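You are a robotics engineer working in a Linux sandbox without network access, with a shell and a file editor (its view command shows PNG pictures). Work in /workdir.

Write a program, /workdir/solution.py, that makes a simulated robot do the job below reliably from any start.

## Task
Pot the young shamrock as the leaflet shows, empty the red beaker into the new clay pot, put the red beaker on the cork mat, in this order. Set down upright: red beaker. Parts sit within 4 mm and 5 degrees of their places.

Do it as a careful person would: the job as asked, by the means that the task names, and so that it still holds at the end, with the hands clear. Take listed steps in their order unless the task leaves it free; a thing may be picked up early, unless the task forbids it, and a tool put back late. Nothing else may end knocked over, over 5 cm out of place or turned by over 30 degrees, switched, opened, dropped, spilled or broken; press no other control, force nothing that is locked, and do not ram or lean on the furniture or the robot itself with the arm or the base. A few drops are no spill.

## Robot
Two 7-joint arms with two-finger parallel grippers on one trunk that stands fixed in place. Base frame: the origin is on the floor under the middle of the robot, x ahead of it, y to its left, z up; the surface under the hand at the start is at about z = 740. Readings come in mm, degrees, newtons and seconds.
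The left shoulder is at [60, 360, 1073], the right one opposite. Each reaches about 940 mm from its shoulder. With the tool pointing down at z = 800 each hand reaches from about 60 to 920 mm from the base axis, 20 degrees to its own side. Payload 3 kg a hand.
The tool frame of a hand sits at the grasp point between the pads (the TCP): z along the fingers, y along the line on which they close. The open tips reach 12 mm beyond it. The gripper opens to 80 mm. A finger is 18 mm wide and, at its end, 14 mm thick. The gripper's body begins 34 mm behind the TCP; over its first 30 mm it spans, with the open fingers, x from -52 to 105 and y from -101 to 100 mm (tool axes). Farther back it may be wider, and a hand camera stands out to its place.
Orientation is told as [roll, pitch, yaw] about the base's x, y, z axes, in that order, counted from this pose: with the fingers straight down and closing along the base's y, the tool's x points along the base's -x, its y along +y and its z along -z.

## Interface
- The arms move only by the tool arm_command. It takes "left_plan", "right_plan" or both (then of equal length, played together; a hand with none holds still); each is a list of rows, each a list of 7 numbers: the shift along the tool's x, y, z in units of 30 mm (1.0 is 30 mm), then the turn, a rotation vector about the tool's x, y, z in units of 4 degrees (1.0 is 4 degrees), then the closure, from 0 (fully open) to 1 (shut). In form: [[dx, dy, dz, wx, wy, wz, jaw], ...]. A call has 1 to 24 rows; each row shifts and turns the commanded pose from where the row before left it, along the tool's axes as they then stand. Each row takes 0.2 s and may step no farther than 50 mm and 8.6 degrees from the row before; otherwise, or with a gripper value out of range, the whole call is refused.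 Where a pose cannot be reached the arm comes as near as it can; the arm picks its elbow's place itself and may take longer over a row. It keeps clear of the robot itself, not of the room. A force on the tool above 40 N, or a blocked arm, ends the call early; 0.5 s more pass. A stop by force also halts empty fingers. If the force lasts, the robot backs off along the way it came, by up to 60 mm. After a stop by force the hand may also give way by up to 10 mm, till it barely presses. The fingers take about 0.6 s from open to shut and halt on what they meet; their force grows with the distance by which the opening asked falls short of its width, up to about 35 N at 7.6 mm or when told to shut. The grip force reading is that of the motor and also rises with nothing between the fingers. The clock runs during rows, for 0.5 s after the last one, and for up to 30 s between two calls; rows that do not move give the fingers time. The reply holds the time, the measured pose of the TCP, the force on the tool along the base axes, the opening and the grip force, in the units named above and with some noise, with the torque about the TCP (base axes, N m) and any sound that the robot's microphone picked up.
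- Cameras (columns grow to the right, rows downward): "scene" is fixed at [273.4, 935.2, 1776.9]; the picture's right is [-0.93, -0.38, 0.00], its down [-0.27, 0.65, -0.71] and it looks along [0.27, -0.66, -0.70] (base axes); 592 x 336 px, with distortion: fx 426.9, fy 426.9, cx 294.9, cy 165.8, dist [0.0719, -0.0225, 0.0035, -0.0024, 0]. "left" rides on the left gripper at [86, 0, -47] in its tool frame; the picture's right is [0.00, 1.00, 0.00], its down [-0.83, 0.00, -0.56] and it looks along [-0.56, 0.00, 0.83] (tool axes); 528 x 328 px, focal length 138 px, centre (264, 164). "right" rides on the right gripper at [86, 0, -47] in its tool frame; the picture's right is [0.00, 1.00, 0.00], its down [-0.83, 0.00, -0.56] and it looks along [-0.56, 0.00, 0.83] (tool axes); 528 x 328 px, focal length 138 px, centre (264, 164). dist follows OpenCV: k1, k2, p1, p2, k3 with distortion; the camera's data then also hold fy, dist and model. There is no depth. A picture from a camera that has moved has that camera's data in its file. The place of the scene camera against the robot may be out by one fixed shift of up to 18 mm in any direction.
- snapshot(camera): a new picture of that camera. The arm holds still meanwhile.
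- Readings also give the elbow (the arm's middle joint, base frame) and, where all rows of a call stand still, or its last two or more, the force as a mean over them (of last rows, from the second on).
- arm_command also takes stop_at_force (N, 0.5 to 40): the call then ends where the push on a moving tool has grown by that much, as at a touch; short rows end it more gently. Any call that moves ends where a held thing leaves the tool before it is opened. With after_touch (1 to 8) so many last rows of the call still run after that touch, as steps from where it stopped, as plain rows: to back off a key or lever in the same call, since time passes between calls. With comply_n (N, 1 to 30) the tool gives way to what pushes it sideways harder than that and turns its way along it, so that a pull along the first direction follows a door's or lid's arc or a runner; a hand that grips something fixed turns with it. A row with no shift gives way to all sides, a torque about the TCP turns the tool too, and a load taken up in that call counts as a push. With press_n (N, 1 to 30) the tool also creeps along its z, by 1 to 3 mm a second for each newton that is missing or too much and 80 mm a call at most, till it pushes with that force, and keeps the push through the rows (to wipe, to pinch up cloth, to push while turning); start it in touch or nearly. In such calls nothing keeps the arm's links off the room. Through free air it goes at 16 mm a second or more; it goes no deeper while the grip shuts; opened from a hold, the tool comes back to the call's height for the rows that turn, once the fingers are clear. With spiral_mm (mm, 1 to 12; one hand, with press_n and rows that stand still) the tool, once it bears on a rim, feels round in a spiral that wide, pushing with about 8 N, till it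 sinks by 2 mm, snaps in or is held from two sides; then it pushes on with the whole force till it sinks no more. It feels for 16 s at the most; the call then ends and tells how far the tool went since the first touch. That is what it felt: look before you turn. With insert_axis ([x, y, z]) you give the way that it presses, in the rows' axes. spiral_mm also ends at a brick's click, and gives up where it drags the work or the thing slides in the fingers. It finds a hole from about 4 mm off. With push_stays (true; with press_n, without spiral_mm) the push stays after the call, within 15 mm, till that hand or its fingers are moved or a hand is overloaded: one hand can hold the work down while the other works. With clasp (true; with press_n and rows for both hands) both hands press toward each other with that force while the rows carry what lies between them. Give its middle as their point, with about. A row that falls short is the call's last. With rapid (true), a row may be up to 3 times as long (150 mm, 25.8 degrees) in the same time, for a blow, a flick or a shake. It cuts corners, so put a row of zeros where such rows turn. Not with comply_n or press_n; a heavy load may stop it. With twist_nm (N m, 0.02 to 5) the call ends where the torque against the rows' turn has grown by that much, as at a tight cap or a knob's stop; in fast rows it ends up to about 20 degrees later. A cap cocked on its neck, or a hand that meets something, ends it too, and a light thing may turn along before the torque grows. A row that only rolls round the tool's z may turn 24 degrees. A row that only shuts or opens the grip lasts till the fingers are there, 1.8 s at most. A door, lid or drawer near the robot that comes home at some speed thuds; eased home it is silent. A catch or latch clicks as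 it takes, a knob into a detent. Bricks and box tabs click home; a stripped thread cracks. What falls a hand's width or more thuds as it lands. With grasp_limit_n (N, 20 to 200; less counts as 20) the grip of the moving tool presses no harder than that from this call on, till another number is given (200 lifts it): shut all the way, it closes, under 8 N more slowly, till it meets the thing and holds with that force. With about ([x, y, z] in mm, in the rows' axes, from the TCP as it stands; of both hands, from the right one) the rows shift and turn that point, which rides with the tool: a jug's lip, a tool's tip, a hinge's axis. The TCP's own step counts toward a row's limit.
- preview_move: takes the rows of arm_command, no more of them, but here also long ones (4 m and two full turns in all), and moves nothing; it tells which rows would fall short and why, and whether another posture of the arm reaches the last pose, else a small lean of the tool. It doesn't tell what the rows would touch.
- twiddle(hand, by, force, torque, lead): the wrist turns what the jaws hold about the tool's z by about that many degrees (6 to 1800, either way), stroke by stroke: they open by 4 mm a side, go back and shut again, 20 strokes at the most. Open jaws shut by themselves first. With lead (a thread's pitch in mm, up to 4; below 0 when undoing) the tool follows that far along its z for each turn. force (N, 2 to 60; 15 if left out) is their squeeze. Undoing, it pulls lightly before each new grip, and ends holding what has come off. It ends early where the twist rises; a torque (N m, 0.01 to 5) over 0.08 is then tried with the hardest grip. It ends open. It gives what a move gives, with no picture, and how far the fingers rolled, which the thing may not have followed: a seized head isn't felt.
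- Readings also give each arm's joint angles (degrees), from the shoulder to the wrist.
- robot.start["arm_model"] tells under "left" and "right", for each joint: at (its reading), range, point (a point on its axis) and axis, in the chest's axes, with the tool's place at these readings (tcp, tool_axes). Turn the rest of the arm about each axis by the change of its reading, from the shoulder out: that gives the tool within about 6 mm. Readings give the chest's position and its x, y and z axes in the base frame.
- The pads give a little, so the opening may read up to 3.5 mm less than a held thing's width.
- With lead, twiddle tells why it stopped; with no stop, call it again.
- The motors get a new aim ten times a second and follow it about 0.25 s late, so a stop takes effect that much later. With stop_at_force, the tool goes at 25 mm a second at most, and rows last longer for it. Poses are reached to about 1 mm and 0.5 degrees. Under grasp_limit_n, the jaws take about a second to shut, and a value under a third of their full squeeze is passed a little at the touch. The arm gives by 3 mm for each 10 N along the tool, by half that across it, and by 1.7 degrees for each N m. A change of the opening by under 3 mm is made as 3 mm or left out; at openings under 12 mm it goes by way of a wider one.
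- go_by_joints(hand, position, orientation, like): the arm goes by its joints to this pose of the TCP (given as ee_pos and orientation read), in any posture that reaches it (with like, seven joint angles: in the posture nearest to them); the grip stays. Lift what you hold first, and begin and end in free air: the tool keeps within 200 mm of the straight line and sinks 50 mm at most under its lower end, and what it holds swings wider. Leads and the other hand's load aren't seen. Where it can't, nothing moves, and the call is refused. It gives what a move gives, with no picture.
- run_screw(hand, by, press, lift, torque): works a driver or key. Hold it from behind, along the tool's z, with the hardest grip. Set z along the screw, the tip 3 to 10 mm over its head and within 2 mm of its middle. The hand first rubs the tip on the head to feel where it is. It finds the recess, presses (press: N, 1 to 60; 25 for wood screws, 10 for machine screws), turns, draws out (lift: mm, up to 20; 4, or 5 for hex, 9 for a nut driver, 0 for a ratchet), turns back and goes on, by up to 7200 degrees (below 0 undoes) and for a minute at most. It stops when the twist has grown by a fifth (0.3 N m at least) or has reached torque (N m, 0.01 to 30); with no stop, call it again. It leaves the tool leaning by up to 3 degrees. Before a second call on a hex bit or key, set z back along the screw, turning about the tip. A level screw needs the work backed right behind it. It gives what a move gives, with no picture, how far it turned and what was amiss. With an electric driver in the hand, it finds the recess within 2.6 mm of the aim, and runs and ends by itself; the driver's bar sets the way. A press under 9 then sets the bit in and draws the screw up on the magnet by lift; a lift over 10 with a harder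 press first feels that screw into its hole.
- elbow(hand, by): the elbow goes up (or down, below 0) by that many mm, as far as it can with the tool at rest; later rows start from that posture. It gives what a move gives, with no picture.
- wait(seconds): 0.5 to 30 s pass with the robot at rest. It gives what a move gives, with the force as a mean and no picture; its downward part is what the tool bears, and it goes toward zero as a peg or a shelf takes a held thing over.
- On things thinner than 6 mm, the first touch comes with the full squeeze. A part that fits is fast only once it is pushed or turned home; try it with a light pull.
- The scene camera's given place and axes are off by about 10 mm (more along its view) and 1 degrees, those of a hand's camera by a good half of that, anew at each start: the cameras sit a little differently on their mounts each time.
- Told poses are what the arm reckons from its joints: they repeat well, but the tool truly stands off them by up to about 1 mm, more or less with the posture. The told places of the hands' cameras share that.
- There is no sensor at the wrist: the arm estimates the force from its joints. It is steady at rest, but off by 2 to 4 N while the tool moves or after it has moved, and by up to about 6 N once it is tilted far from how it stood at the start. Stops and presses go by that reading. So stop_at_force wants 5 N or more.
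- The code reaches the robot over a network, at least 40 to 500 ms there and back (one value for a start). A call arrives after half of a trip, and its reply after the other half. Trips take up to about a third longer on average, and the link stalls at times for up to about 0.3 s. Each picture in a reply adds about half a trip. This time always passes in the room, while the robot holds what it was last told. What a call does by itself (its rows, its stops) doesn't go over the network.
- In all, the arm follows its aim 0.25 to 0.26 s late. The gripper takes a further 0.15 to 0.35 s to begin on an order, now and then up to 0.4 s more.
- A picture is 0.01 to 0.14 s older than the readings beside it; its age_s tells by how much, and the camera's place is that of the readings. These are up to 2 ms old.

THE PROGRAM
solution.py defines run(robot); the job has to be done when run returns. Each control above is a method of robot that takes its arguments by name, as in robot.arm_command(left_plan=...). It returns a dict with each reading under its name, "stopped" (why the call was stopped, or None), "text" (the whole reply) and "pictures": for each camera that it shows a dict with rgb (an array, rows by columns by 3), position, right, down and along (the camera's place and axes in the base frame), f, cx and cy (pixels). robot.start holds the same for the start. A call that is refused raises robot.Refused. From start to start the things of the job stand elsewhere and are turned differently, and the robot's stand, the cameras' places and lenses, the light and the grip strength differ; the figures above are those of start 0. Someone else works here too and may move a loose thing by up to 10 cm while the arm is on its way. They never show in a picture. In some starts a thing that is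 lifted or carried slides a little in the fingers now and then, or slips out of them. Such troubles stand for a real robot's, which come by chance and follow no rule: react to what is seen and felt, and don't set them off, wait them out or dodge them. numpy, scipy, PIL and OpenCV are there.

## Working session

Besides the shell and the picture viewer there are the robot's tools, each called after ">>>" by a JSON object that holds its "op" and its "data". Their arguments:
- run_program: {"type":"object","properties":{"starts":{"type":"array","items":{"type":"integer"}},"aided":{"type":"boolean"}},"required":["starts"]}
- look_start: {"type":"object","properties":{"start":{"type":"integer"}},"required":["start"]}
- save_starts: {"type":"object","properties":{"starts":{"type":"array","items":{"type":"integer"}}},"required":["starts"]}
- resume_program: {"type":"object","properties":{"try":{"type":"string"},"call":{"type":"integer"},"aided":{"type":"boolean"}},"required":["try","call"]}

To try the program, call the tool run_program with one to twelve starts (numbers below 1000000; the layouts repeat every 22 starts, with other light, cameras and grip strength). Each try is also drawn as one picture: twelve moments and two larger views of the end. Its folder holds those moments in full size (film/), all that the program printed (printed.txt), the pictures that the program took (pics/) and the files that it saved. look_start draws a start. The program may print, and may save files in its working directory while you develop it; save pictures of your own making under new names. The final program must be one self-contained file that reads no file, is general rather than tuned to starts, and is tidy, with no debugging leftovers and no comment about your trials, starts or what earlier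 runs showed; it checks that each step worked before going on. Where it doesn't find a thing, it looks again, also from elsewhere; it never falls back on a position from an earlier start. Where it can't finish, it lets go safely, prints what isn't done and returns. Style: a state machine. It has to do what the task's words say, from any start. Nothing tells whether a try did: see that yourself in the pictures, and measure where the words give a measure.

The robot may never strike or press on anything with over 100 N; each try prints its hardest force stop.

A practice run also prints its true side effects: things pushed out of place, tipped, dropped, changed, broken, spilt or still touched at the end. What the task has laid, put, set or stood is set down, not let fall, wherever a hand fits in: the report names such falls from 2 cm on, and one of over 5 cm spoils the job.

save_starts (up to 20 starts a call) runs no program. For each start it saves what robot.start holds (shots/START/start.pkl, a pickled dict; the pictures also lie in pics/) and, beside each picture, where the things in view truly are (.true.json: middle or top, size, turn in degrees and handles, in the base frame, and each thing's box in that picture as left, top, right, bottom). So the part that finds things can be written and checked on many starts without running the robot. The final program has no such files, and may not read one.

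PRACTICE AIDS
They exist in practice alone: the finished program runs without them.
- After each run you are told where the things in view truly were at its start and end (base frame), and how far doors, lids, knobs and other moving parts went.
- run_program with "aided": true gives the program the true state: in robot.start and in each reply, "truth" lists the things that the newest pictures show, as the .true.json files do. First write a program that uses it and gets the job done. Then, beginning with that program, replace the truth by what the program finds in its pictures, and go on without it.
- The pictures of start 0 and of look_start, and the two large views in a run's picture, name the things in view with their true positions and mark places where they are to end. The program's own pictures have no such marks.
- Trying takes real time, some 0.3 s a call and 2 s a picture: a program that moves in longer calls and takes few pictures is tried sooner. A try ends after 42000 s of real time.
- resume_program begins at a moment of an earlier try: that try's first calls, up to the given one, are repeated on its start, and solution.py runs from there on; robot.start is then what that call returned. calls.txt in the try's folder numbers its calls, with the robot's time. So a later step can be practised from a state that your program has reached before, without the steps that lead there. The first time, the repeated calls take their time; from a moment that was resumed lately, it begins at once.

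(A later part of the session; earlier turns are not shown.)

```bash
cd /workdir && cat src/40_planner.py
```

```text
# ------------------------------------------------------------------------------------------------------- grips

# A way to take a thing: the tool's pose in the thing's frame, and how much it is disliked.
Grip = namedtuple("Grip", "tool cost")

# How a thing is handled: its grips, the jaws' opening before the grip, on the thing and by stages after it, the
# squeeze, how far above its seat it may be let go where the hand fits no deeper, and its play in the tool's axes.
Handling = namedtuple("Handling", "grips gap widths release squeeze drop play")


def wall_grips(point, azimuth, lean, depth, sways=(0,)):
    """One finger on each side of a wall that faces an azimuth; the fingers lean inward and may sway along it."""
    return [Grip(backed(frame(point, leaning(azimuth + 180, lean) @ turning(UP * side) @ turning((0, sway, 0))),
                        abs(sway) / 7 - depth), abs(sway) / 20) for side in (90, -90) for sway in sways]


def disc_grips(height):
    return [Grip(backed(frame(UP * (height - 4), leaning(0, lean, camera_up)), 10), lean / 6)
            for lean in (0, 7, 14, 22, 30) for camera_up in (False, True)]


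def tuft_grip(azimuth, radius, aside, height, skew, lean, cost):
    """A pinch on one tuft of leaves: the root ball is too soft to be gripped."""
    place = radius * heading(azimuth) + aside * heading(azimuth + 90) + UP * height
    return Grip(frame(place, leaning(azimuth + 180 + skew, lean)), cost)


HANDLING = {
    "stand": Handling([grip for azimuth in (0, 90, 180)
                       for grip in wall_grips(RECESS + 77.7 * heading(azimuth) + UP * 21, azimuth, 0, 0, (0, 20, -20))],
                      50, (17, 24), (44,), 200, 0, (6, 1, 4, 3, 6, 2)),
    "saucer": Handling(wall_grips((68.7, 0, 26.4), 0, 27, 2), 22, (2.5, 9), (18,), 200, 20, (6, 0.7, 4, 5, 8, 2)),
    "pot": Handling(wall_grips((67.5, 0, 86), 0, 7, 5), 34, (4.5, 12), (24,), 200, 0, (6, 1, 4, 8, 8, 2)),
    "drainage disc": Handling(disc_grips(12), 78, (51, 58), (57, 62), 20, 46, (3, 1, 3, 0.1, 0.3, 0)),
    "coir disc": Handling(disc_grips(13), 78, (51, 58), (57, 62), 20, 46, (3, 1, 3, 0.1, 0.3, 0)),
    "shamrock": Handling([tuft_grip(17, 13, -1.5, 104, -11, 22, 0), tuft_grip(17, 13, -1.5, 104, -11, 29, 0.3),
                          tuft_grip(165, 12, 2, 110, -4, 23, 2), tuft_grip(165, 12, 2, 110, -4, 29, 2.3),
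                          tuft_grip(235, 13.5, 0, 105, -13, 13, 6), tuft_grip(306, 14, -6, 107, -13, 15, 10),
                          tuft_grip(306, 14, -6, 107, -13, 24, 12), tuft_grip(91, 8, 0, 109, -18, 15, 16)],
                         80, (28, 41), (44, 80), 20, 0, (4, 4, 1, 3, 3, 0)),
    "label": Handling([Grip(frame(UP * height, leaning(90, lean)), cost)
                       for lean, height, cost in ((20, 38, 0), (28, 38, 1), (35, 38, 2), (13, 42, 1.5), (7, 47, 3))],
                      72, (52, 58), (68,), 200, 0, (3, 0.5, 3, 0.5, 6, 1)),
    "beaker": Handling([Grip(backed(frame(UP * 58, leaning(0, 86, True)), 2), 0)],
                       80, (49, 58), (80, 62, 80), 200, 0, (6, 0.5, 2, 1, 8, 1)),
}
ROUND = ("saucer", "pot", "drainage disc", "coir disc", "beaker")

# The pour: at each tilt of the beaker, how far its lip is from the pot's axis and above the pot's foot, and what
# share of its sweep along the rim is still to come. The first tilts lead in, and the soil flows at the others.
POUR = np.array([(0, 104, 250, 1), (30, 94, 226, 1), (60, 76, 168, 1), (80, 64, 122, 1), (100, 62, 93, 1),
                 (111, 62, 95, 1), (118, 62, 98, 0.46), (124, 62, 103, 0), (130, 62, 111, 0), (143, 62, 125, 0)])
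TILTS, LEAD_IN = (0, 30, 60, 80, *np.arange(100, 143, 2.5)), 4
LIP = np.array([29.0, 0.0, 140.0])

# The ways to pour: where the lip ends, seen from the shamrock, on which side the hand is, and how wide the sweep is.
# Under a narrow sweep the soil heaps up to the rim, and the last crumbs glance off leaves that reach far out.
POURS = list(product(range(0, 360, 15), (90, -90, 60, -60), (60, 40, 15)))
POUR_COSTS = np.array([(np.interp(end, range(0, 360, 10), FOLIAGE) - min(FOLIAGE)) / 3 + (60 - sweep) / 4
                       for end, _, sweep in POURS])


def spins(pose):
    return np.array([pose @ upright(yaw=yaw) for yaw in range(0, 360, 15)])


def placings(name, pose):
    """The goals of setting a thing down. A goal is a sequence of the thing's poses."""
    return (spins(pose) if name in ROUND + ("shamrock",) else pose[None])[:, None]


def pourings(world):
    """The goals of pouring. The beaker is skewed so that the hand stays off the leaves."""
    stages = np.column_stack([np.interp(TILTS, POUR[:, 0], column) for column in POUR.T])
    swings = {(side, sweep): np.array([
        upright(yaw=np.sign(side) * sweep * share) @ upright(-radius, 0, height, -13 * np.sign(side))
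        @ frame(axes=turning((0, tilt, 0))) @ upright(*-LIP, side) for tilt, radius, height, share in stages])
        for side, sweep in {pour[1:] for pour in POURS}}
    return np.array([upright(*place_of(world["pot"]), yaw_of(world["shamrock"]) + end + 180) @ swings[side, sweep]
                     for end, side, sweep in POURS])


# ---------------------------------------------------------------------------------------------------- planning

STANDOFF = 45.0

Transfer = namedtuple("Transfer", "cost arm name start grip joints goals")
Delivery = namedtuple("Delivery", "path goal")


def densified(poses, step=25.0, turn=10.0):
    dense = [poses[0]]
    for first, second in zip(poses, poses[1:]):
        count = int(max(np.divide(apart(first, second), (step, turn)))) + 1
        dense += [blend(first, second, share / count) for share in range(1, count + 1)]
    return np.array(dense)


def aloft(tool):
    """A tool pose, raised until the hand passes over everything on the table."""
    return shifted(tool, UP * max(0.0, TABLE + 350 - 100 * tool[2, 2] ** 2 - tool[2, 3]))


def assess(arm, tools, riders, world, margin):
    """The cost of each sequence of tool poses, infinite if it is out of reach or too tight, and its first posture."""
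    count, length = tools.shape[:2]
    gaps = world.clearance(tools.reshape(-1, 4, 4), riders).reshape(count, length).min(axis=1)
    costs, joints = np.full(count, np.inf), np.zeros((count, 7))
    free = (gaps >= margin * arm.caution) & (np.linalg.norm(place_of(tools) - arm.chain.shoulder, axis=-1).max(axis=1) < 1000)
    if free.any():
        postures, strain = arm.chain.solve(tools[free].reshape(-1, 4, 4), arm.caution)
        strain[arm.chain.clearance(postures, world) < 6 * arm.caution] = np.inf
        costs[free] = strain.reshape(-1, length).max(axis=1) + 20 / (gaps[free] + 5)
        joints[free] = postures[::length]
    return costs, joints


def passable(arm, joints, tools, world):
    """The last posture on a way through tool poses; None if the arm cannot follow it or would touch something."""
    postures, strain = arm.chain.trace(joints, densified(tools), arm.caution)
    free = np.isfinite(strain) and arm.chain.clearance(postures, world).min() > 5 * arm.caution - 1
    return postures[-1] if free else None


def assess_picks(arm, name, starts, grip, world):
    tools = starts @ grip
    before = backed(tools, STANDOFF)
    keys = np.stack([tools, before, shifted(before, UP * 60), np.array([aloft(tool) for tool in before])], axis=1)
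    return assess(arm, keys, gripper_points(HANDLING[name].gap), world.without(name), 2.0)


def assess_goals(arm, name, goals, grip, world):
    """The cost and first posture of each goal, and the goals raised to where the hand fits."""
    handling, world = HANDLING[name], world.without(name)
    riders = gripper_points(handling.release[-1])
    if goals.shape[1] > 1:
        riders = np.vstack([gripper_points(handling.widths[1]), apply(inverse(grip), SHAPES[name].skin)])
        costs, joints = assess(arm, goals[:, ::3] @ grip, riders, world, 2.0)
        return costs + POUR_COSTS, joints, goals
    goals, tight = goals.copy(), np.ones(len(goals), bool)
    for _ in range(handling.drop // 2):
        tight[tight] = world.clearance(goals[tight, 0] @ grip, riders, 3.0) < 1.5
        if not tight.any():
            break
        goals[tight, 0, 2, 3] += 2
    tools = goals[:, 0] @ grip
    return (*assess(arm, np.stack([tools, backed(tools, STANDOFF)], axis=1), riders, world, 1.5), goals)


def carry_path(name, start, end, turn, grip, world):
    """Poses of a thing from start to end, turning it about the vertical and passing low over what is in the way."""
    count = int(max(np.linalg.norm(place_of(end - start)[:2]) / 25, abs(turn) / 10)) + 2
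    track = np.array([frame(place_of(start) + share * place_of(end - start) * (1, 1, 0),
                            turning(UP * turn * (share - 1)) @ end[:3, :3]) for share in np.linspace(0, 1, count)])
    riders = np.vstack([SHAPES[name].skin, apply(grip, gripper_points(HANDLING[name].widths[1]))])
    track[:, 2, 3] = min(start[2, 3], end[2, 3])
    track[[0, -1], 2, 3] = start[2, 3], end[2, 3]
    tight = np.ones(count, bool)
    while tight.any():
        tight[tight] = world.clearance(track[tight], riders) < 22
        track[tight, 2, 3] += 8
    heights = maximum_filter1d(track[:, 2, 3], 5)
    track[:, 2, 3] = np.minimum(np.maximum.accumulate(heights), np.maximum.accumulate(heights[::-1])[::-1])
    return track


def deliver(arm, joints, name, start, goal, grip, world):
    """The way on which an arm takes a held thing from its pose to just above a goal; None if there is none."""
    world = world.without(name)
    turn = wrapped(yaw_of(goal[0]) - yaw_of(start))
    for turn in [turn, turn - 360 * np.sign(turn)][:1 + (abs(turn) > 90)]:
        path = carry_path(name, start, goal[0], turn, grip, world)
        if passable(arm, joints, np.concatenate([[start], path, goal]) @ grip, world) is not None:
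            return Delivery(path, goal)
    return None


def posture_change(first, second):
    return np.abs(first - second) @ (0.3, 0.3, 1.0, 0.3, 1.5, 0.5, 0.5)


def plan_delivery(arm, name, start, goals, world):
    """The best way to one of the goals for the thing that an arm holds."""
    grip = inverse(start) @ arm.pose
    costs, joints, goals = assess_goals(arm, name, goals, grip, world)
    costs += posture_change(joints, arm.joints) + np.linalg.norm(place_of(goals[:, 0] - start), axis=1) / 100
    ways = (deliver(arm, arm.joints, name, start, goals[k], grip, world)
            for k in np.argsort(costs)[:12] if np.isfinite(costs[k]))
    return next(filter(None, ways), None)


def plan_transfer(arms, name, goals, world):
    """The best arm and grip to take a thing to one of the goals; None if there is none."""
    starts = spins(world[name]) if name in ROUND else world[name][None]
    options = []
    for arm, grip in product(arms, HANDLING[name].grips):
        pick_costs, picks = assess_picks(arm, name, starts, grip.tool, world)
        if np.isfinite(pick_costs).any():
            goal_costs, places, raised_goals = assess_goals(arm, name, goals, grip.tool, world)
            costs = grip.cost + pick_costs[:, None] + goal_costs + posture_change(picks[:, None], places)
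            options += [(Transfer(costs[i, j], arm, name, starts[i], grip.tool, picks[i], goals), raised_goals[j])
                        for i, j in zip(*np.nonzero(np.isfinite(costs)))]
    for transfer, goal in sorted(options, key=lambda option: option[0].cost)[:25]:
        arm, tool = transfer.arm, transfer.start @ transfer.grip
        before = backed(tool, STANDOFF)
        if (passable(arm, transfer.joints, [tool, before, aloft(before)], world.without(name)) is not None
                and deliver(arm, transfer.joints, name, transfer.start, goal, transfer.grip, world)):
            return transfer
    return None


def free_spots(name, world, ground):
    """Places on the known ground where a thing can be put aside, and the room round it there."""
    spots = raised(grid_of(TABLE_REGION, 20.0), TABLE).reshape(-1, 3)
    spots = spots[[cv2.pointPolygonTest(ground, tuple(spot[:2]), True) > 0.7 * SHAPES[name].radius for spot in spots]]
    room = np.min([world.without(name).distance(spots + UP * z, 180.0, table=False) for z in (3, 80)], axis=0)
    room -= SHAPES[name].radius
    return spots[room > 14], room[room > 14]


def spread_spots(arms, name, world, ground, central):
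    """A few free spots, well apart: the roomy and near ones first, and if asked those that both arms reach."""
    spots, room = free_spots(name, world, ground)
    reaches = [np.linalg.norm((spots - arm.chain.shoulder)[:, :2], axis=1) for arm in arms]
    reach = np.max(reaches, axis=0) if central else np.min(reaches, axis=0) + 30
    costs = np.maximum(reach, 730) / 30 + 100 / room + np.linalg.norm(spots - place_of(world[name]), axis=1) / 300
    for _ in range(8):
        if np.isfinite(costs).any():
            spot = spots[costs.argmin()]
            costs[np.linalg.norm(spots - spot, axis=1) < 55] = np.inf
            yield spot


def pickable(arms, name, world):
    starts = spins(world[name]) if name in ROUND else world[name][None]
    return any(np.isfinite(assess_picks(arm, name, starts, grip.tool, world)[0]).any()
               for arm, grip in product(arms, HANDLING[name].grips))


def plan_detour(arms, name, goals, world, ground, other, limit):
    """Put the thing itself, or another one that is in its way, aside, so that the transfer costs less than a limit."""
    if not pickable(arms, other, world):
        return None
    for spot in spread_spots(arms, other, world, ground, other == name):
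        options = []
        for yaw in range(0, 360, 60) if other == name == "shamrock" else [0]:
            aside = upright(*spot, yaw)
            second = plan_transfer(arms, name, goals, world.moved(other, aside))
            if second and second.cost < limit:
                any_turn = other in ROUND or other != name
                options.append((second.cost, placings(other, aside) if any_turn else aside[None, None]))
        for _, asides in sorted(options, key=lambda option: option[0]):
            first = plan_transfer(arms, other, asides, world)
            if first:
                return first
    return None


def plan_step(arms, name, goals, world, ground, loose):
    """The next transfer toward taking a thing to a goal; it may put a loose thing, or this one, aside first."""
    direct = plan_transfer(arms, name, goals, world)
    if direct and direct.cost < 15:
        return direct
    limit = direct.cost - 6 if direct else np.inf
    for other in loose:
        freed = other != name and plan_transfer(arms, name, goals, world.without(other))
        detour = freed and freed.cost < limit and plan_detour(arms, name, goals, world, ground, other, limit)
        if detour:
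            return detour
    return (name in loose and plan_detour(arms, name, goals, world, ground, name, limit)) or direct


def assembled(world, stand):
    return World({**world, "stand": stand, **{name: stand @ seat for name, seat in SEATS.items()}})


def workable(arms, world, stand):
    """Whether the label can be put in, and the soil poured, with the stand in this pose."""
    done = assembled(world, stand).without("beaker")
    if min(np.linalg.norm((place_of(done["pot"]) - arm.chain.shoulder)[:2]) for arm in arms) > 840:
        return False
    label = plan_transfer(arms, "label", done["label"][None, None], done.moved("label", world["label"]))
    return label and label.cost < 15 and any(np.isfinite(assess_goals(
        arm, "beaker", pourings(done), HANDLING["beaker"].grips[0].tool, done)[0]).any() for arm in arms)


def plan_stand(arms, world, ground):
    """The smallest move of the stand that makes it workable; None if there is none."""
    moves = [(distance / 42 + abs(turn) / 26 + 3 * (distance > 42 or abs(turn) > 26), distance * heading(azimuth), turn)
             for distance in (0, 21, 42, 70, 100, 140) for azimuth in range(0, 360 if distance else 1, 30)
             for turn in (0, 13, -13, 26, -26, 50, -50, 90, -90, 135, -135, 180)]
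    skin = SHAPES["stand"].skin
    for _, shift, turn in sorted(moves, key=lambda move: move[0]):
        stand = shifted(world["stand"], shift) @ upright(yaw=turn)
        if (min(cv2.pointPolygonTest(ground, tuple(p[:2]), True) for p in apply(stand, skin[::7])) > -15
                and world.without("stand").clearance(stand[None], skin, table=False)[0] > 10
                and workable(arms, world, stand)):
            transfer = plan_transfer(arms, "stand", stand[None, None], world)
            if transfer:
                return transfer
    return None


def plan_view(arm, eye, target, world):
    """The easiest tool pose that has the camera at the eye with the target well in view, and its posture."""
    axes = [leaning(azimuth, lean) for azimuth in range(0, 360, 20) for lean in (-28, -14, 0, 14)]
    tools = np.array([frame(eye - a @ LENS, a) for a in axes if (a @ GAZE) @ unit(target - eye) > 0.925])
    costs, joints = assess(arm, tools[:, None], gripper_points(80), world, 12.0)
    best = np.argmin(costs + posture_change(joints, arm.joints))
    return (tools[best], joints[best]) if np.isfinite(costs[best]) else None


def plan_peek(arm, name, start, target, side, world):
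    """The way to a pose from which the camera of a loaded hand sees the target past one side of the load."""
    grip = inverse(start) @ arm.pose
    goals = []
    for axes in (spins(start) @ grip)[:, :3, :3]:
        eye = target - 380 * unit(axes @ (GAZE + (0, 0.9 * side, 0)) - 0.3 * UP)
        goals.append([frame(eye - axes @ LENS, axes) @ inverse(grip)])
    return plan_delivery(arm, name, start, np.array(goals), world)
```

```bash
cd /workdir && cat src/50_job.py
```

```text
# --------------------------------------------------------------------------------------------------------- job

STEPS = ("saucer", "pot", "drainage disc", "coir disc", "shamrock", "label", "soil", "beaker")

# What each part is aimed at while it is carried. The beaker hides its goals, so it goes by the last look at them.
BEARERS = {"saucer": "stand", "pot": "saucer", "drainage disc": "pot", "coir disc": "pot", "shamrock": "pot",
           "label": "stand"}

# Where the left camera surveys the table from, with the hand's azimuth and lean; the right one mirrors it.
SURVEY = (((570, 330, 1080), 0, -8), ((700, 400, 1050), -80, -15), ((600, 60, 1080), -15, -15),
          ((720, -10, 1040), 75, -10), ((550, 200, 1010), -25, 12))
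PARKED = (430.0, 480.0, 1120.0)
LANDMARKS = ("saucer", "pot", "beaker", "stand", "mat")
TALL = ("saucer", "pot", "shamrock", "label", "beaker")
TOUCH = 7.0


class Stuck(Exception):
    """The job cannot go on."""


class Job:
    """The state machine. Each state is a method that returns the next state."""

    def __init__(self, robot):
        self.robot, self.readings = robot, dict(robot.start)
        self.arms = [Arm(robot, side, self.readings) for side in ("left", "right")]
        self.cameras = {arm: Camera() for arm in self.arms}
        self.world, self.ground, self.doubted = World(), None, set()
        self.todo, self.flaws = list(STEPS), []
        self.tries, self.alarms, self.stumbles = Counter(), Counter(), 0
        self.arm = self.name = self.transfer = self.asides = self.held = self.delivery = None

    def run(self):
        state = self.survey
        try:
            while state:
                state = state()
        except (Stuck, self.robot.Refused) as reason:
            print("Stopped:", reason)
            self.give_up()
        for arm in self.arms:
            self.park(arm)
        for line in self.flaws + [step + ": not done" for step in self.todo]:
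            print(line)

    # States

    def survey(self):
        """Look over the table with both hands, calibrate their cameras and find every thing."""
        views = self.sweep()
        for camera in self.cameras.values():
            camera.white = learn_white([view for view in views if view.camera is camera])
        for name in LANDMARKS:
            self.world[name] = search(name, views, self.world, margin=12)[0]
        fit(views, self.world, dict.fromkeys(LANDMARKS, RESTING), (8, 6, 4, 3, 2, 1.5), tuple(self.cameras.values()))
        missing = [name for name in [*SEARCHES, "drainage disc"] if not self.find(name, views)]
        for name in missing:
            self.world.pop(name, None)
        for name in missing:
            if name != "leaflet" and not self.seek(name):
                raise Stuck("cannot find the " + name)
        turns = [self.world["stand"] @ upright(yaw=yaw) for yaw in (0, 180)]
        self.world["stand"] = max(turns, key=lambda pose: darkness(views, self.world, apply(pose, SLOT[None])))
        self.ground = cv2.convexHull(np.vstack([apply(pose, SHAPES[name].skin)[:, :2]
                                                for name, pose in self.world.items()]).astype(np.float32))
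        if not self.examine("shamrock"):
            self.doubted.add("shamrock")
        return self.locate

    def locate(self):
        """Find again whatever is not where it was thought to be; what bears other things comes first."""
        for name in sorted(self.doubted, key=list(SHAPES).index):
            if not self.seek(name):
                raise Stuck("cannot find the " + name)
        self.doubted.clear()
        return self.judge

    def judge(self):
        """A step is done when its thing has been seen in its place; one that is nearly there is tried again."""
        step = self.todo[0]
        if step != "soil":
            miss = np.linalg.norm(place_of(self.world[step] - self.seat()))
            final = miss < 20 and (step.endswith("disc") or self.tries[step] > 5)
            if miss < (15 if step == "beaker" else 4 if final or step == "saucer" else 2.5):
                self.todo.pop(0)
            elif final:
                self.flaws.append("%s: %.0f mm off its place" % (self.todo.pop(0), miss))
        return self.choose if self.todo else None

    def choose(self):
        """Plan the next transfer: the next step itself, or one that makes room for it."""
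        step = self.todo[0]
        self.tries[step] += 1
        if self.tries[step] > 10:
            raise Stuck("too many tries at the " + step)
        goals = self.goals()
        if step == "saucer" and not workable(self.arms, self.world, self.world["stand"]):
            self.transfer = plan_stand(self.arms, self.world, self.ground)
        else:
            loose = [name for name in reversed(self.todo) if name not in ("soil", "label")]
            self.transfer = plan_step(self.arms, step.replace("soil", "beaker"), goals, self.world, self.ground, loose)
        if not self.transfer:
            raise Stuck("no way to handle the " + step)
        self.arm, self.name = self.transfer.arm, self.transfer.name
        self.asides = None if self.transfer.goals is goals else self.transfer.goals
        self.world[self.name] = self.transfer.start
        return self.approach

    def approach(self):
        """Bring the open jaws round the thing by stages, looking at each whether it is still there."""
        arm, name, grip = self.arm, self.name, self.transfer.grip
        before, opening = backed(grip, STANDOFF), HANDLING[name].gap
        rise = max(0.0, SHAPES[name].height + 12 - apply(before, gripper_points(opening))[:, 2].min())
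        stages = densified([shifted(before, UP * rise), before, grip][int(rise < 5):], step=30)
        if not self.travel(arm, self.world[name] @ stages[0], self.transfer.joints, opening):
            return self.recover
        for stage in [*stages[1:], grip]:
            view = self.look(arm)
            self.watch(view)
            if (self.doubted or not self.confirm(name, view, faint=stage is grip)
                    or not arm.follow([self.world[name] @ stage], step=10, stop_at_force=TOUCH)):
                return self.recover
        return self.grasp

    def grasp(self):
        """Close the jaws and lift; their opening and the camera tell whether the thing is held."""
        arm, handling = self.arm, HANDLING[self.name]
        arm.set_jaws(0, grasp_limit_n=handling.squeeze)
        if not handling.widths[0] < arm.opening < handling.widths[1]:
            return self.recover
        self.held, self.stumbles = inverse(arm.pose) @ self.world[self.name], 0
        if arm.follow([shifted(arm.pose, UP * 24)], step=8) and self.weigh_up(self.look(arm)):
            return self.carry
        return self.recover

    def carry(self):
        """Take the thing to just above its goal, and correct that by sight until both agree."""
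        arm, name = self.arm, self.name
        for looks in range(6):
            start = arm.pose @ self.held
            self.delivery = plan_delivery(arm, name, start, self.goals() if self.asides is None else self.asides,
                                          self.world)
            if not self.delivery:
                return self.divert
            if not arm.follow(self.delivery.path @ inverse(self.held), step=25, turn=5):
                return self.recover
            distance, angle = apart(start, shifted(self.delivery.path[-1], UP * (start - self.delivery.path[-1])[2, 3]))
            if looks == 5 or looks and distance < 2.5 and angle < 2:
                return self.pour if len(self.delivery.goal) > 1 else self.set_down
            view = self.look(arm)
            if not self.weigh_up(view):
                return self.recover
            if self.asides is None and name in BEARERS and not self.confirm(BEARERS[name], view):
                if not self.seek("stand"):
                    self.doubted.add("stand")
                    return self.divert
                if name == "saucer" and not workable(self.arms, self.world, self.world["stand"]):
                    return self.divert

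    def divert(self):
        """The goal cannot be reached with this grip: head for a free spot."""
        if self.asides is not None and len(self.asides) > 24:
            raise Stuck("nowhere to put the " + self.name)
        self.asides = self.free_places()
        return self.carry

    def pour(self):
        """Tip the beaker slowly, shaking it, with its lip between the leaves and the rim, and right it again."""
        arm, tools = self.arm, self.delivery.goal @ inverse(self.held)
        if (arm.follow(tools[:LEAD_IN], step=15, turn=4) and arm.follow([tools[LEAD_IN]], step=5, turn=1.5)
                and arm.follow(tools[LEAD_IN + 1:], linger=5, shake=4.5)):
            self.robot.wait(seconds=1.0)
            self.todo.pop(0)
        reached = np.argmin([apart(arm.pose, tool)[1] for tool in tools])
        if arm.follow(tools[reached::-1], step=15, turn=5) and self.weigh_up(self.look(arm)):
            return self.carry
        return self.recover

    def set_down(self):
        """Lower the thing until it rests, let go and draw back."""
        arm, name, handling = self.arm, self.name, HANDLING[self.name]
        goal = self.delivery.goal[0]
        tool = goal @ inverse(self.held)
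        overshoot = 0.0 if handling.drop and self.asides is None or name == "shamrock" else 1.5
        arm.follow([shifted(tool, UP * -overshoot)], step=5, stop_at_force=TOUCH)
        if name == "label" and (arm.pose - tool)[2, 3] > 3:
            arm.command([[0.0] * 6 + [arm.closure]], press_n=8, spiral_mm=4,
                        insert_axis=(-arm.pose[2, :3]).tolist())
        if not self.holding():
            return self.recover
        if (arm.pose - tool)[2, 3] > 4 and self.tries[self.todo[0]] < 8:
            self.tries[self.todo[0]] += 1
            arm.follow([shifted(arm.pose, UP * 20)], step=10)
            return self.carry
        self.world[name] = shifted(goal, UP * ((TABLE if self.asides is not None else self.seat()[2, 3]) - goal[2, 3]))
        self.release()
        return self.check

    def check(self):
        """Measure where the thing has come to rest."""
        bearers = [] if self.asides is not None else ["mat" if self.name == "beaker" else "stand"]
        if not self.examine(self.name, *bearers):
            self.doubted.add(self.name)
        return self.locate

    def recover(self):
        """A move was cut short. With the thing still in hand, find another way; else draw back and look again."""
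        if self.holding():
            self.stumbles += 1
            if self.stumbles < 5:
                return self.carry if self.stumbles < 3 else self.divert
        self.let_go()
        self.doubted.add(self.name)
        return self.locate

    # What the states share: goals

    def seat(self):
        """The place of the thing of the present step; the stack is kept to the middle of what bears it."""
        step = self.todo[0]
        if step not in SEATS:
            return shifted(self.world["mat"], UP * SHAPES["mat"].height)
        seat = self.world["stand"] @ SEATS[step]
        below = [] if step == "label" else self.placed()[step != "pot":]
        centres = [place_of(seat)] + [place_of(self.world[part]) for part in below]
        return shifted(seat, ((np.min(centres, axis=0) + np.max(centres, axis=0)) / 2 - place_of(seat)) * (1, 1, 0))

    def placed(self):
        return [part for part in SEATS if part not in self.todo]

    def goals(self):
        return pourings(self.world) if self.todo[0] == "soil" else placings(self.todo[0], self.seat())

    def free_places(self):
        """The goals of putting the held thing aside."""
        world = self.world.moved(self.name, self.arm.pose @ self.held)
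        return np.concatenate([spins(frame(spot))[:, None]
                               for spot in spread_spots([self.arm], self.name, world, self.ground, False)])

    # Looking

    def look(self, arm):
        picture = self.robot.snapshot(camera=arm.side)["pictures"][arm.side]
        load = World({self.name: arm.pose @ self.held} if self.held is not None and arm is self.arm else {})
        return View(picture, self.cameras[arm], arm.pose, arm.opening, load)

    def sweep(self):
        """Pictures of the whole table."""
        views = []
        for arm in self.arms:
            for eye, azimuth, lean in SURVEY:
                axes = leaning(azimuth * arm.outward, lean)
                tool = frame(np.multiply(eye, (1, arm.outward, 1)) - axes @ LENS, axes)
                self.travel(arm, tool, arm.chain.solve(tool[None])[0][0])
                views.append(self.look(arm))
        return views

    def look_from(self, eye, target):
        """A picture from a given place, as a list that is empty if no hand gets there."""
        for arm in sorted(self.arms, key=lambda arm: (arm is not self.arm, -arm.outward * target[1])):
            choice = plan_view(arm, eye, target, self.world)
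            if choice and self.travel(arm, *choice):
                return [self.look(arm)]
        return []

    def find(self, name, views, region=TABLE_REGION, base=TABLE):
        """Search the views for a thing that stands at some height. True if it is found."""
        if name == "drainage disc":
            result = fit_holes(views, region, base)
            found = result.support > 0.65
        else:
            pose, score = search(name, views, self.world, LEAFLET_REGION if name == "leaflet" else region, base)
            pose = shifted(pose, UP * 7 * (name == "label" and base == TABLE))
            result = fit(views, self.world.moved(name, pose), {name: RESTING})[name]
            found = score > 0.3 and (result.support > SURE or name in ("shamrock", "leaflet"))
        if found:
            self.note(name, result.pose)
        return found

    def note(self, name, pose):
        """Enter a thing's new pose, and take along what belongs to it."""
        if name == "stand" and name in self.world:
            pose = pose @ upright(yaw=180 * (abs(wrapped(yaw_of(pose) - yaw_of(self.world[name]))) > 90))
        if name in ROUND and name in self.world:
            pose = upright(*place_of(pose), yaw_of(self.world[name]))
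        stack = ["stand"] + self.placed()
        if name in stack and name in self.world:
            change = pose @ inverse(self.world[name])
            self.world.update({part: change @ self.world[part] for part in stack})
        if name == "label" and (name not in self.world or apart(self.world[name], self.world["block"])[0] < 10):
            self.world["block"] = shifted(pose, UP * -7)
        self.world[name] = pose

    def confirm(self, name, view, faint=False):
        """False if a view shows that a thing is not where it is thought to be; else its pose is refined."""
        result = measure(name, view, self.world.without(*view.load))
        if result.count < FEW or name == "shamrock" and result.pose[2, 3] > TABLE + 20:
            return True
        near = np.linalg.norm(place_of(result.pose - self.world[name])) < 7
        if near and result.support > (0.7 if name == "stand" else SURE):
            # Seen at a slant, holes tell too little of their distance to go by.
            self.note(name, self.world[name] if name == "drainage disc" else result.pose)
            return True
        return near and faint and result.support > GONE or not self.alarm(name)

    def alarm(self, name):
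        """Whether to heed a view that misses a thing: one found again and again in one step is just hard to see."""
        self.alarms[self.todo[0], name] += 1
        return self.alarms[self.todo[0], name] <= 2

    def watch(self, view):
        """Doubt the tall things on the table that a view shows to be gone."""
        for name in set(TALL) - set(self.placed()) - {self.name}:
            if np.linalg.norm(place_of(self.world[name]) - view.eye) < 400:
                result = fit_leaves(view, self.world) if name == "shamrock" else measure(name, view, self.world)
                if result.count >= FEW and result.support < GONE and self.alarm(name):
                    self.doubted.add(name)

    def examine(self, name, *bearers):
        """Measure a thing, and those that bear it, from close above. True if it is about where it was thought."""
        foot = place_of(self.world[name])
        eye = foot + UP * (FOLIAGE_EYE if name == "shamrock" else SHAPES[name].height + 190)
        for view in self.look_from(eye - 130 * self.world[name][:3, 1] * (name == "label"), foot):
            self.watch(view)
            self.doubted.update(bearer for bearer in bearers if not self.confirm(bearer, view))
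            result = (fit_foliage(view, self.world[name]) if name == "shamrock"
                      else measure(name, view, self.world, RESTING))
            if result.support > SURE:
                self.note(name, result.pose)
                return True
        return False

    def seek(self, name):
        """Look for a thing round its last place, then all over the table. True if it is found."""
        def found(views, region, base=TABLE):
            return views and self.find(name, views, region, base) and (name != "shamrock" or self.examine(name))

        if name in self.world:
            views = []
            for side in (1, -1):
                views += self.look_round(place_of(self.world[name]), side)
                result = measure(name, views[-1], self.world) if views and name != "shamrock" else None
                if result and result.count >= FEW and result.support > 0.75:
                    # A glance past a load is too coarse for small corrections.
                    if self.held is None or np.linalg.norm(place_of(result.pose - self.world[name])) > 5:
                        self.note(name, result.pose)
                    return True
            last = self.world[name]
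            if (last[2, 3] > TABLE + 3 and found(views, surroundings(last, 140), last[2, 3])
                    or found(views, surroundings(last, 240))):
                return True
        return self.held is None and found(self.sweep(), TABLE_REGION)

    def look_round(self, target, side):
        """A picture of a place from one side, as a list that is empty if no hand gets there."""
        if self.held is None:
            return self.look_from(target + (-130, 70 * side, 320), target)
        arm = self.arm
        delivery = plan_peek(arm, self.name, arm.pose @ self.held, target, side, self.world)
        return [self.look(arm)] if delivery and arm.follow(delivery.path @ inverse(self.held)) else []

    def weigh_up(self, view):
        """Measure how the thing sits in the hand. False if it is not there."""
        name, handling = self.name, HANDLING[self.name]
        if not self.holding():
            return False
        # The shamrock hangs loosely, and stands up on its foot again when it is let go.
        pivot = view.load[name] if name == "shamrock" else view.tool
        result = measure(name, view, view.load, handling.play, pivot)
        if result.support > SURE:
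            standing = upright(*place_of(result.pose), yaw_of(view.load[name]))
            self.held = inverse(view.tool) @ (standing if name == "shamrock" else result.pose)
        return True

    # Moving

    def travel(self, arm, tool, joints, opening=80):
        """Take an empty hand to a pose, straight if that is free and else from above. True if it got there."""
        for other in self.arms:
            if other is not arm:
                self.park(other)
        self.arm, arm.closure = arm, 1 - opening / 80
        way = densified([arm.pose, tool])
        posture = passable(arm, arm.joints, way, self.world)
        if (posture is None or posture_change(posture, joints) > 0.8
                or self.world.clearance(way, gripper_points(80), 40.0).min() < 25):
            high = aloft(tool)
            arm.follow([aloft(arm.pose)])
            posture = passable(arm, joints, [tool, high], World())
            if posture is None or not arm.swing(high, posture):
                return False
            return arm.follow([shifted(tool, UP * min(90, (high - tool)[2, 3]))]) and arm.follow(
                [tool], step=8, stop_at_force=TOUCH)
        return arm.follow([tool], step=45, turn=8)

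    def park(self, arm):
        tool = frame(np.multiply(PARKED, (1, arm.outward, 1)), POINTING_DOWN)
        if apart(arm.pose, tool)[0] > 20:
            arm.follow([aloft(arm.pose)])
            arm.swing(tool, arm.chain.solve(tool[None])[0][0])

    def release(self):
        """Open the jaws and draw back."""
        for opening in HANDLING[self.name].release if self.arm.closure == 1 else ():
            self.arm.set_jaws(opening)
        self.held = None
        self.arm.follow([backed(self.arm.pose, STANDOFF)], step=10)

    def let_go(self):
        """Lower whatever is still held until it rests, open the jaws and draw back."""
        if self.held is not None:
            load = self.arm.pose @ self.held
            self.world[self.name] = self.world.settled(self.name, load)
            if self.holding():
                self.arm.follow([shifted(self.arm.pose, UP * (self.world[self.name] - load)[2, 3])], step=5,
                                stop_at_force=TOUCH)
        self.release()

    def holding(self):
        return (self.held is not None and not self.arm.slipped
                and self.arm.opening > HANDLING[self.name].widths[0] - 2)

    def give_up(self):
        """Put whatever is still held down on a free spot."""
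        if self.holding():
            load = self.arm.pose @ self.held
            delivery = plan_delivery(self.arm, self.name, load, self.free_places(), self.world)
            if delivery:
                self.arm.follow(delivery.path @ inverse(self.held))
            self.let_go()


def run(robot):
    Job(robot).run()
```

```bash
cd /workdir && cat solution.py | tail -n 70; echo ------; cat /tmp/x_s.py; echo -----; cat debug_tail.py; cat ed.py; cat lg.py
```

```text
        way = densified([arm.pose, tool])
        posture = passable(arm, arm.joints, way, self.world)
        if (posture is None or posture_change(posture, joints) > 0.8
                or self.world.clearance(way, gripper_points(80), 40.0).min() < 25):
            high = aloft(tool)
            arm.follow([aloft(arm.pose)])
            posture = passable(arm, joints, [tool, high], World())
            if posture is None or not arm.swing(high, posture):
                return False
            return arm.follow([shifted(tool, UP * min(90, (high - tool)[2, 3]))]) and arm.follow(
                [tool], step=8, stop_at_force=TOUCH)
        return arm.follow([tool], step=45, turn=8)

    def park(self, arm):
        tool = frame(np.multiply(PARKED, (1, arm.outward, 1)), POINTING_DOWN)
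        if apart(arm.pose, tool)[0] > 20:
            arm.follow([aloft(arm.pose)])
            arm.swing(tool, arm.chain.solve(tool[None])[0][0])

    def release(self):
        """Open the jaws and draw back."""
        for opening in HANDLING[self.name].release if self.arm.closure == 1 else ():
            self.arm.set_jaws(opening)
        self.held = None
        self.arm.follow([backed(self.arm.pose, STANDOFF)], step=10)

    def let_go(self):
        """Lower whatever is still held until it rests, open the jaws and draw back."""
        if self.held is not None:
            load = self.arm.pose @ self.held
            self.world[self.name] = self.world.settled(self.name, load)
            if self.holding():
                self.arm.follow([shifted(self.arm.pose, UP * (self.world[self.name] - load)[2, 3])], step=5,
                                stop_at_force=TOUCH)
        self.release()

    def holding(self):
        return (self.held is not None and not self.arm.slipped
                and self.arm.opening > HANDLING[self.name].widths[0] - 2)

    def give_up(self):
        """Put whatever is still held down on a free spot."""
        if self.holding():
            load = self.arm.pose @ self.held
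            delivery = plan_delivery(self.arm, self.name, load, self.free_places(), self.world)
            if delivery:
                self.arm.follow(delivery.path @ inverse(self.held))
            self.let_go()


def run(robot):
    Job(robot).run()

MODEL={'arm_model': {'left': {'at': [1.88, -4.94, -0.34, 118.98, -0.01, 65.99, 1.5], 'range': [[-164.0, 164.0], [-99.0, 99.0], [-164.0, 164.0], [6.0, 174.0], [-164.0, 164.0], [-33.0, 179.0], [-209.0, 119.0]], 'point': [[60.0, 360.0, 0.0], [60.0, 360.0, 0.0], [32.8, 360.9, 314.8], [115.0, 358.7, 321.9], [499.1, 348.3, 240.8], [499.1, 348.3, 240.8], [587.1, 345.9, 133.8]], 'axis': [[0.0, 0.0, -1.0], [0.0327, 0.9995, 0.0], [0.086, -0.0028, -0.9963], [0.0269, 0.9996, -0.0005], [-0.9129, 0.0248, 0.4074], [0.027, 0.9996, -0.0003], [0.0005, 0.0003, 1.0]], 'slides': [False, False, False, False, False, False, False], 'tcp': [587.0, 345.9, 33.8], 'tool_axes': [[-1.0, 0.0008, 0.0005], [0.0008, 1.0, -0.0003], [-0.0005, -0.0003, -1.0]]}, 'right': {'at': [8.05, 3.7, 4.84, 109.48, -0.34, 66.85, 13.01], 'range': [[-164.0, 164.0], [-99.0, 99.0], [-164.0, 164.0], [6.0, 174.0], [-164.0, 164.0], [-33.0, 179.0], [-209.0, 119.0]], 'point': [[60.0, -360.0, 0.0], [60.0, -360.0, 0.0], [80.2, -357.1, 315.3], [160.5, -338.8, 310.0], [536.2, -252.4, 234.8], [536.2, -252.4, 234.8], [621.9, -232.6, 127.8]], 'axis': [[0.0, 0.0, 1.0], [-0.14, 0.9902, 0.0], [0.0639, 0.009, 0.9979], [-0.2229, 0.9748, 0.0055], [0.8957, 0.207, -0.3934], [-0.2252, 0.9743, -0.0001], [-0.0003, -0.0001, -1.0]], 'slides': [False, False, False, False, False, False, False], 'tcp': [621.8, -232.7, 27.8], 'tool_axes': [[-1.0, 0.0, 0.0003], [0.0, 1.0, -0.0001], [-0.0003, -0.0001, -1.0]]}}, 'chest position': [-0.1, 0.1, 1073.0], 'chest axes': [[1.0, -0.0002, 0.0], [0.0002, 1.0, 0.0],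 [0.0, 0.0, 1.0]]}

def mk(robot):
    rd=dict(robot.start); rd.setdefault('arm_model',MODEL); rd.setdefault('chest position',[0,0,1072.9]); rd.setdefault('chest axes',np.eye(3).tolist())
    if 'left_ee_pos' not in rd: rd.update(robot.wait(seconds=.5))
    return rd,[Arm(robot,s,rd) for s in ('left','right')]
def run(robot):
    rd,arms=mk(robot); rng=np.random.default_rng(1); R={}
    for arm in arms:
      for k in range(12):
        tool=frame((rng.uniform(560,780),arm.outward*rng.uniform(150,400),960),leaning(rng.uniform(-40,40),rng.choice((0,14,22))))
        arm.follow([shifted(tool,UP*10)],step=45,turn=8); arm.follow([tool],step=5); s=[]; g=(.4,.7,1)[k%3]
        for j in range(6):
            s.append((tilt_of(arm.pose@inverse(tool)),np.linalg.norm(place_of(arm.pose-tool)[:2]))); arm.follow([blend(arm.pose,tool,g)])
        R.setdefault(g,[]).append(s)
    for g,a in R.items():
        a=np.array(a); print(g,'tilt',a[...,0].mean(0).round(2),'miss',a[...,1].mean(0).round(2),'best tilt',a[...,0].min(1).round(2),'best both',np.maximum(a[...,0]/.15,a[...,1]/.6).min(1).round(1))
------
import os as _os
def run(robot):
    rd,arms=mk(robot); arm=arms[0]; rng=np.random.default_rng(SEED); f=open('log.txt','w'); t0=_os.times().elapsed
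    def T(k=NAME):
        t=[t for t in rd['truth'] if t['name']==k][0]; T.tilt=t['tilt']; return np.array(t['centre'],float)
    A=T(); B=T('glazed saucer'); spots=[(A*(1,1,0)+UP*740),(B*(1,1,0)+UP*745)]; where=0; half=6
    tool=frame(spots[0]+UP*200,leaning(0,0)); arm.swing(tool,arm.chain.solve(tool[None])[0][0]); arm.set_jaws(70); robot.snapshot(camera='left'); rd.update(robot.wait(seconds=.5))
    rp=lambda P:(np.degrees(P[2,1]),np.degrees(np.arcsin(P[2,0])))
    for k in range(N):
        b=T(); depth=4; off=rng.normal(0,1,3)*(1,1,0)
        tool=backed(frame((b[0],b[1],spots[where][2]+2*half-depth),leaning(rng.uniform(-15,15),0)),10)@frame(off)
        arm.follow([shifted(tool,UP*15),tool] if k==0 else [tool],step=20); arm.set_jaws(0,grasp_limit_n=20)
        P=arm.pose; c=T(); where=1; tilt=rng.choice(TILT)*rng.choice((-1,1)); axis=rng.random()<PY
        end=shifted(P,spots[where]+UP*(half+H)-c+rng.uniform(-.5,.5,3))@frame(axes=turning((0,tilt,0) if axis else (tilt,0,0)))
        arm.follow([shifted(P,UP*70),shifted(end,UP*50),end] if k==0 else [end],step=20); e1=turn_between(end,arm.pose)
        var=rng.integers(len(VARS)); VARS[var][0](arm,end); a=T(); o=arm.opening; tl=T.tilt; Q=arm.pose; e2=turn_between(end,Q)
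        VARS[var][1](arm); b=T(); arm.closure=1-70/80
        print(int(axis),abs(tilt),var,tilt,o,tl,'%.1f %.1f %.1f'%((b-a)@np.cross(arm.pose[:3,1],UP),(b-a)@arm.pose[:3,1],(b-a)[2]),*np.round([*rp(P),*rp(Q),*e1[:2],*e2[:2]],2),file=f,flush=True)
        if _os.times().elapsed-t0>LIMIT: break
NAME='drainage disc'; SEED=4; N=1000; H=28; LIMIT=330; TILT=(0,.5,1,2); PY=.25
def staged(*s): return lambda arm:[arm.set_jaws(x) for x in s]
none=lambda arm,end:0
VARS=[(none,staged(57,62))]
-----


import pickle as _pk, traceback as _tb, time as _time
_NAMES={'wooden pot stand':'stand','yellow name label':'label','glazed saucer':'saucer','new clay pot':'pot','drainage disc':'drainage disc','coir disc':'coir disc','young shamrock':'shamrock','red beaker':'beaker','cork mat':'mat','little label block':'block','leaflet':'leaflet'}
class _Spy:
    def __init__(s,r):
        s.r=r; s.start=r.start; s.Refused=r.Refused; s.T={}; s.U={}; s.t=0; s.job=None; s.f=open('log.txt','w'); s.n=0; s.views=0; s.take(r.start,'start',{})
    def log(s,*a): print('%5.1f #%d'%(s.t,s.n),*a,file=s.f,flush=True)
    def take(s,rep,what,kw):
        s.t=rep.get('time_s',s.t); j=s.job
        if rep.get('stopped'): s.log('   STOP',what,str(rep['stopped'])[:90])
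        txt=rep.get('text','')
        for line in txt.split('\n'):
            if any(w in line.lower() for w in ('sound','heard','short','spiral','felt')): s.log('   TEXT',line[:5],line[line.find('can:')+4:][:110] if 'can:' in line else line[:160],np.round(rep.get(j.arm.side+'_joint angles',0)) if j and j.arm else '')
        for t in rep.get('truth') or []:
            k=_NAMES.get(t['name'])
            if 'tuft' in t['name']: s.U[t['name'][:3]]=t
            if not k or 'centre' not in t: continue
            o=s.T.get(k); s.T[k]=t
            if o and j and not (j.name==k and j.arm and j.arm.closure==1):
                d=np.subtract(t['centre'],o['centre'])
                if np.linalg.norm(d[:2])>2.5: s.log('   MOVED',k,o['centre'],d,'yaw',t['yaw']-o['yaw'],'tilt',t['tilt'],what,'tcp',np.round(place_of(j.arm.pose)-o['centre']) if j.arm else '', '->',np.round(np.subtract(rep.get(j.arm.side+'_ee_pos',(0,0,0)),o['centre'])) if j.arm else '')
    def __getattr__(s,n):
        f=getattr(s.r,n)
        def g(**k):
            s.n+=1
            try: rep=f(**k)
            except s.Refused as e: s.log('   REFUSED',n,str(e)[:150]); raise
            s.take(rep,n,k); return rep
        return g
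    def err(s,k,P):
        t=s.T.get(k)
        if not t or P is None: return '?'
        h={'shamrock':23,'leaflet':0}.get(k,SHAPES[k].height/2); d=apply(P,UP[None]*h)[0]-t['centre']
        per={'stand':360,'mat':90,'label':360,'shamrock':360}.get(k)
        return 'e(%.1f,%.1f,%.1f'%tuple(d)+(' y%.0f'%((yaw_of(P)-t['yaw']+per/2)%per-per/2) if per else '')+(' t%.0f/%d'%(tilt_of(P),t['tilt']) if t['tilt'] or tilt_of(P)>.5 else '')+')'
    def miss(s,k):
        if k not in s.T or 'stand' not in s.T: return ''
        b=s.T['mat' if k=='beaker' else 'stand']; t=s.T[k]; P=upright(*b['centre'][:2],740,b['yaw'])@SEATS.get(k,np.eye(4))
        return 'TRUEMISS (%.1f,%.1f) z%d tilt%d'%(*((t['centre']-place_of(P))@P[:3,:3])[:2],t['foot_top_z'][0],t['tilt'])
def run(robot):
    S=_Spy(robot); job=S.job=Job(S); G=globals(); last={}
    def wrapf(n):
        f=G[n]
        def g(*a,**k):
            r=f(*a,**k); last[n]=r; return r
        G[n]=g
    for n in ('fit','fit_foliage','search','measure','fit_holes'): wrapf(n)
    def F(k,w='measure'):
        r=last.get('fit',{}).get(k) if w=='fit' else last.get(w); return 's%.2f/%d %s'%(r.support,r.count,S.err(k,r.pose)) if r else ''
    def wrap(n,after):
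        f=getattr(job,n)
        def g(*a,**k):
            t0=_time.process_time(); r=f(*a,**k); m=after(r,*a)
            if m is not None: S.log(n,m,'(%.0fs cpu)'%(_time.process_time()-t0) if n=='choose' else '')
            return r
        g.__name__=n; setattr(job,n,g)
    def looked(v,arm):
        S.views+=1
        if SAVE: _pk.dump(dict(rgb=v.rgb.astype(np.uint8),told=v.told,f=v.focal,c=v.centre,tool=v.tool,opening=v.opening,joints=arm.joints,load=dict(v.load),mount=v.camera.mount,white=v.camera.white,side=arm.side,world=dict(job.world),truth=dict(S.T)),open('v%03d.pkl'%S.views,'wb'))
    wrap('look',looked)
    nm=lambda r:getattr(r,'__name__',r)
    wrap('survey',lambda r:' '.join(k[:4]+S.err(k,p) for k,p in job.world.items() if k!='leaflet')+' mounts %s'%[np.round(place_of(c.mount),1).tolist() for c in job.cameras.values()])
    wrap('choose',lambda r:r and '== %s: %s %s grip%d cost%.0f %s'%(job.todo[0],job.name,job.arm.side,[np.allclose(g.tool,job.transfer.grip) for g in HANDLING[job.name].grips].index(True),job.transfer.cost,'' if job.asides is None else 'ASIDE %s'%np.round(place_of(job.asides[0,0]))))
    for n in ('approach','carry','divert','pour','recover'): wrap(n,lambda r:'-> '+nm(r) if nm(r) in('recover','divert','choose') else None)
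    def slid():
        t=S.T.get(job.name); n=inverse(job.transfer.grip); h={'shamrock':23}.get(job.name,SHAPES[job.name].height/2)
        return np.round(apply(inverse(job.arm.pose),np.array([t['centre']]))[0]-apply(n,UP[None]*h)[0],1) if t else ''
    wrap('grasp',lambda r:'open %.1f -> %s intool %s'%(job.arm.opening,nm(r),slid()))
    wrap('set_down',lambda r:'-> %s goal z%.0f %s'%(nm(r),job.delivery.goal[0,2,3],S.miss(job.name)))
    wrap('judge',lambda r:job.name and '%s %s todo %d %s'%(job.name,S.miss(job.name),len(job.todo),job.flaws or ''))
    wrap('confirm',lambda r,k,v:'v%d %s %s %s'%(S.views,k,r,F(k))) 
    wrap('weigh_up',lambda r,v:'v%d %s o%.1f prior%s %s'%(S.views,r,v.opening,S.err(job.name,v.load[job.name]),F(job.name)))
    wrap('examine',lambda r,k,*a:'v%d %s %s '%(S.views,k,r)+('%.2f %s'%(last['fit_foliage'].support,S.err(k,last['fit_foliage'].pose)) if k=='shamrock' and 'fit_foliage' in last else F(k)))
    wrap('find',lambda r,k,*a:None if r and job.ground is None else 'v%d %s %s %.2f %s'%(S.views,k,r,last['search'][1],F(k,'fit_holes' if k[0]=='d' else 'fit')))
    wrap('seek',lambda r,k:'v%d %s %s %s'%(S.views,k,bool(r),S.err(k,job.world.get(k))))
    wrap('watch',lambda r,v:'v%d doubted %s'%(S.views,job.doubted) if job.doubted else None)
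    wrap('travel',lambda r,*a:None if r else 'FAILED')
    pour=job.pour
    def poured():
        G_=pourings(job.world); k_=np.abs(G_-job.delivery.goal)[:,:,:2].sum(axis=(1,2,3)).argmin(); R=apply(job.delivery.goal[-1],ring(29,140)); az=bearing(R[R[:,2].argmin()]-place_of(job.world['pot'])); S.log('POUR',POURS[k_],'az %.0f plant-rel %.0f'%(az,(az-S.T['shamrock']['yaw'])%360),S.err('pot',job.world['pot']),S.err('beaker',job.arm.pose@job.held),S.miss('shamrock')); return pour()
    job.pour=poured
    rel=job.release
    def release():
        k=job.name
        if not job.holding() or not job.delivery: return rel()
        cen=lambda:np.array(S.T[k]['centre'],float)
        g=place_of(job.delivery.goal[0])+UP*{'shamrock':23}.get(k,SHAPES[k].height/2); a=cen(); t=S.T[k]['tilt']; o=job.arm.opening; P=job.arm.pose; rel(); b=cen()
        y=unit(P[:3,1]*(1,1,0)); ax=np.column_stack([np.cross(UP,y),y,UP])
        S.log('REL',k[:4],'g%d'%[np.allclose(x.tool,job.transfer.grip) for x in HANDLING[k].grips].index(True),'o%.1f t%d'%(o,t),*np.round((a-g)@ax,1),'>',*np.round((b-g)@ax,1))
    job.release=release
    HOOK(job,S)
    try: job.run()
    except Exception: S.log(_tb.format_exc()); print(_tb.format_exc()[-300:])
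    if not job.todo and AFTER:
        pot=place_of(job.world['pot'])
        for d in ((0,0,290),(-110,-90,250),(-110,90,250)): job.look_from(pot+d,pot+UP*40)
        job.park(job.arm)
    S.log('END todo',job.todo,job.flaws,' '.join(k[:4]+' '+S.miss(k)[9:] for k in list(SEATS)+['beaker']))
SAVE=AFTER=True
def HOOK(job,S): pass
def sub(f,*pairs):
    p='/workdir/'+f; s=open(p).read()
    for a,b in zip(pairs[::2],pairs[1::2]):
        assert s.count(a)==1,(s.count(a),a[:80]); s=s.replace(a,b)
    open(p,'w').write(s)
def method(f,name,new):
    import re
    p='/workdir/'+f; s=open(p).read()
    m=list(re.finditer(r'^( *)def %s\(.*?(?=^\1(?:def |@|# |class |[A-Z_]+ = )|^\S|\Z)'%name,s,re.S|re.M)); assert len(m)==1,(name,len(m))
    old=m[0].group(0); tail=old[len(old.rstrip('\n')):]
    open(p,'w').write(s[:m[0].start()]+(new.strip('\n')+tail if new else '')+s[m[0].end():])
# lg.py runprefix [width]: one short block a run; repeated kinds of lines are counted
import sys,re,glob
W=int(sys.argv[2]) if len(sys.argv)>2 else 120
for d in sorted(glob.glob('/workdir/runs/%s*'%sys.argv[1]),key=lambda d:(d.split('_start')[0],int(d.split('start')[-1]))):
    seen={}; out=[]; steps=[]; end=''
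    for l in open(d+'/log.txt'):
        l=re.sub(r'^ *[0-9.]+ ','',l.rstrip()); l=re.sub(r' +',' ',l).replace('TRUEMISS ','').replace(' tilt0','').replace(' disc','').replace('-0.0','0').replace('.0,',',').replace('.0)',')').replace('.0]',']')
        if re.search(r'confirm .* True|weigh_up v\d+ True|examine .* True|changed by as much|set_down -> check|grasp open .* carry|survey|judge|REL |seek v\d+ (stand|mat) True|find v\d+ \S+ True|approach -> recover',l): continue
        m=re.match(r'#\d+ choose == (\w+): (\w+) (\w)\w+ grip(\d+) cost(\d+) (ASIDE)?',l)
        if m: steps.append('%s%s%s%s'%(m[2][:3],m[3].upper(),m[4],'*' if m[6] else '')); continue
        if ' END ' in l: end=re.sub(r' z\d+','',l.split('END todo')[1]).replace(' [] []',''); continue
        if ' POUR ' in l: steps.append('pour@'+l.split('plant-rel ')[1].split()[0]); continue
        l=re.sub(r'STOP arm_command stopped in row \d+ \(\w+ hand\): (the held thing left).*',r'\1',l); l=re.sub(r'\[[^]]*\] (\[[^]]*\]) yaw \S+',r'\1',l) if 'MOVED' in l else l
        k=re.sub(r'[-\d.]+|\[.*|e\(.*','',l)
        if k in seen: seen[k][1]+=1
        else: seen[k]=[l.replace('arm_command ','')[:W],1]; out.append(seen[k])
    print('###',d.split('/')[-1],' '.join(steps))
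    for l,n in out: print(l+(' x%d'%n if n>1 else ''))
    print('END',end[:200])
```

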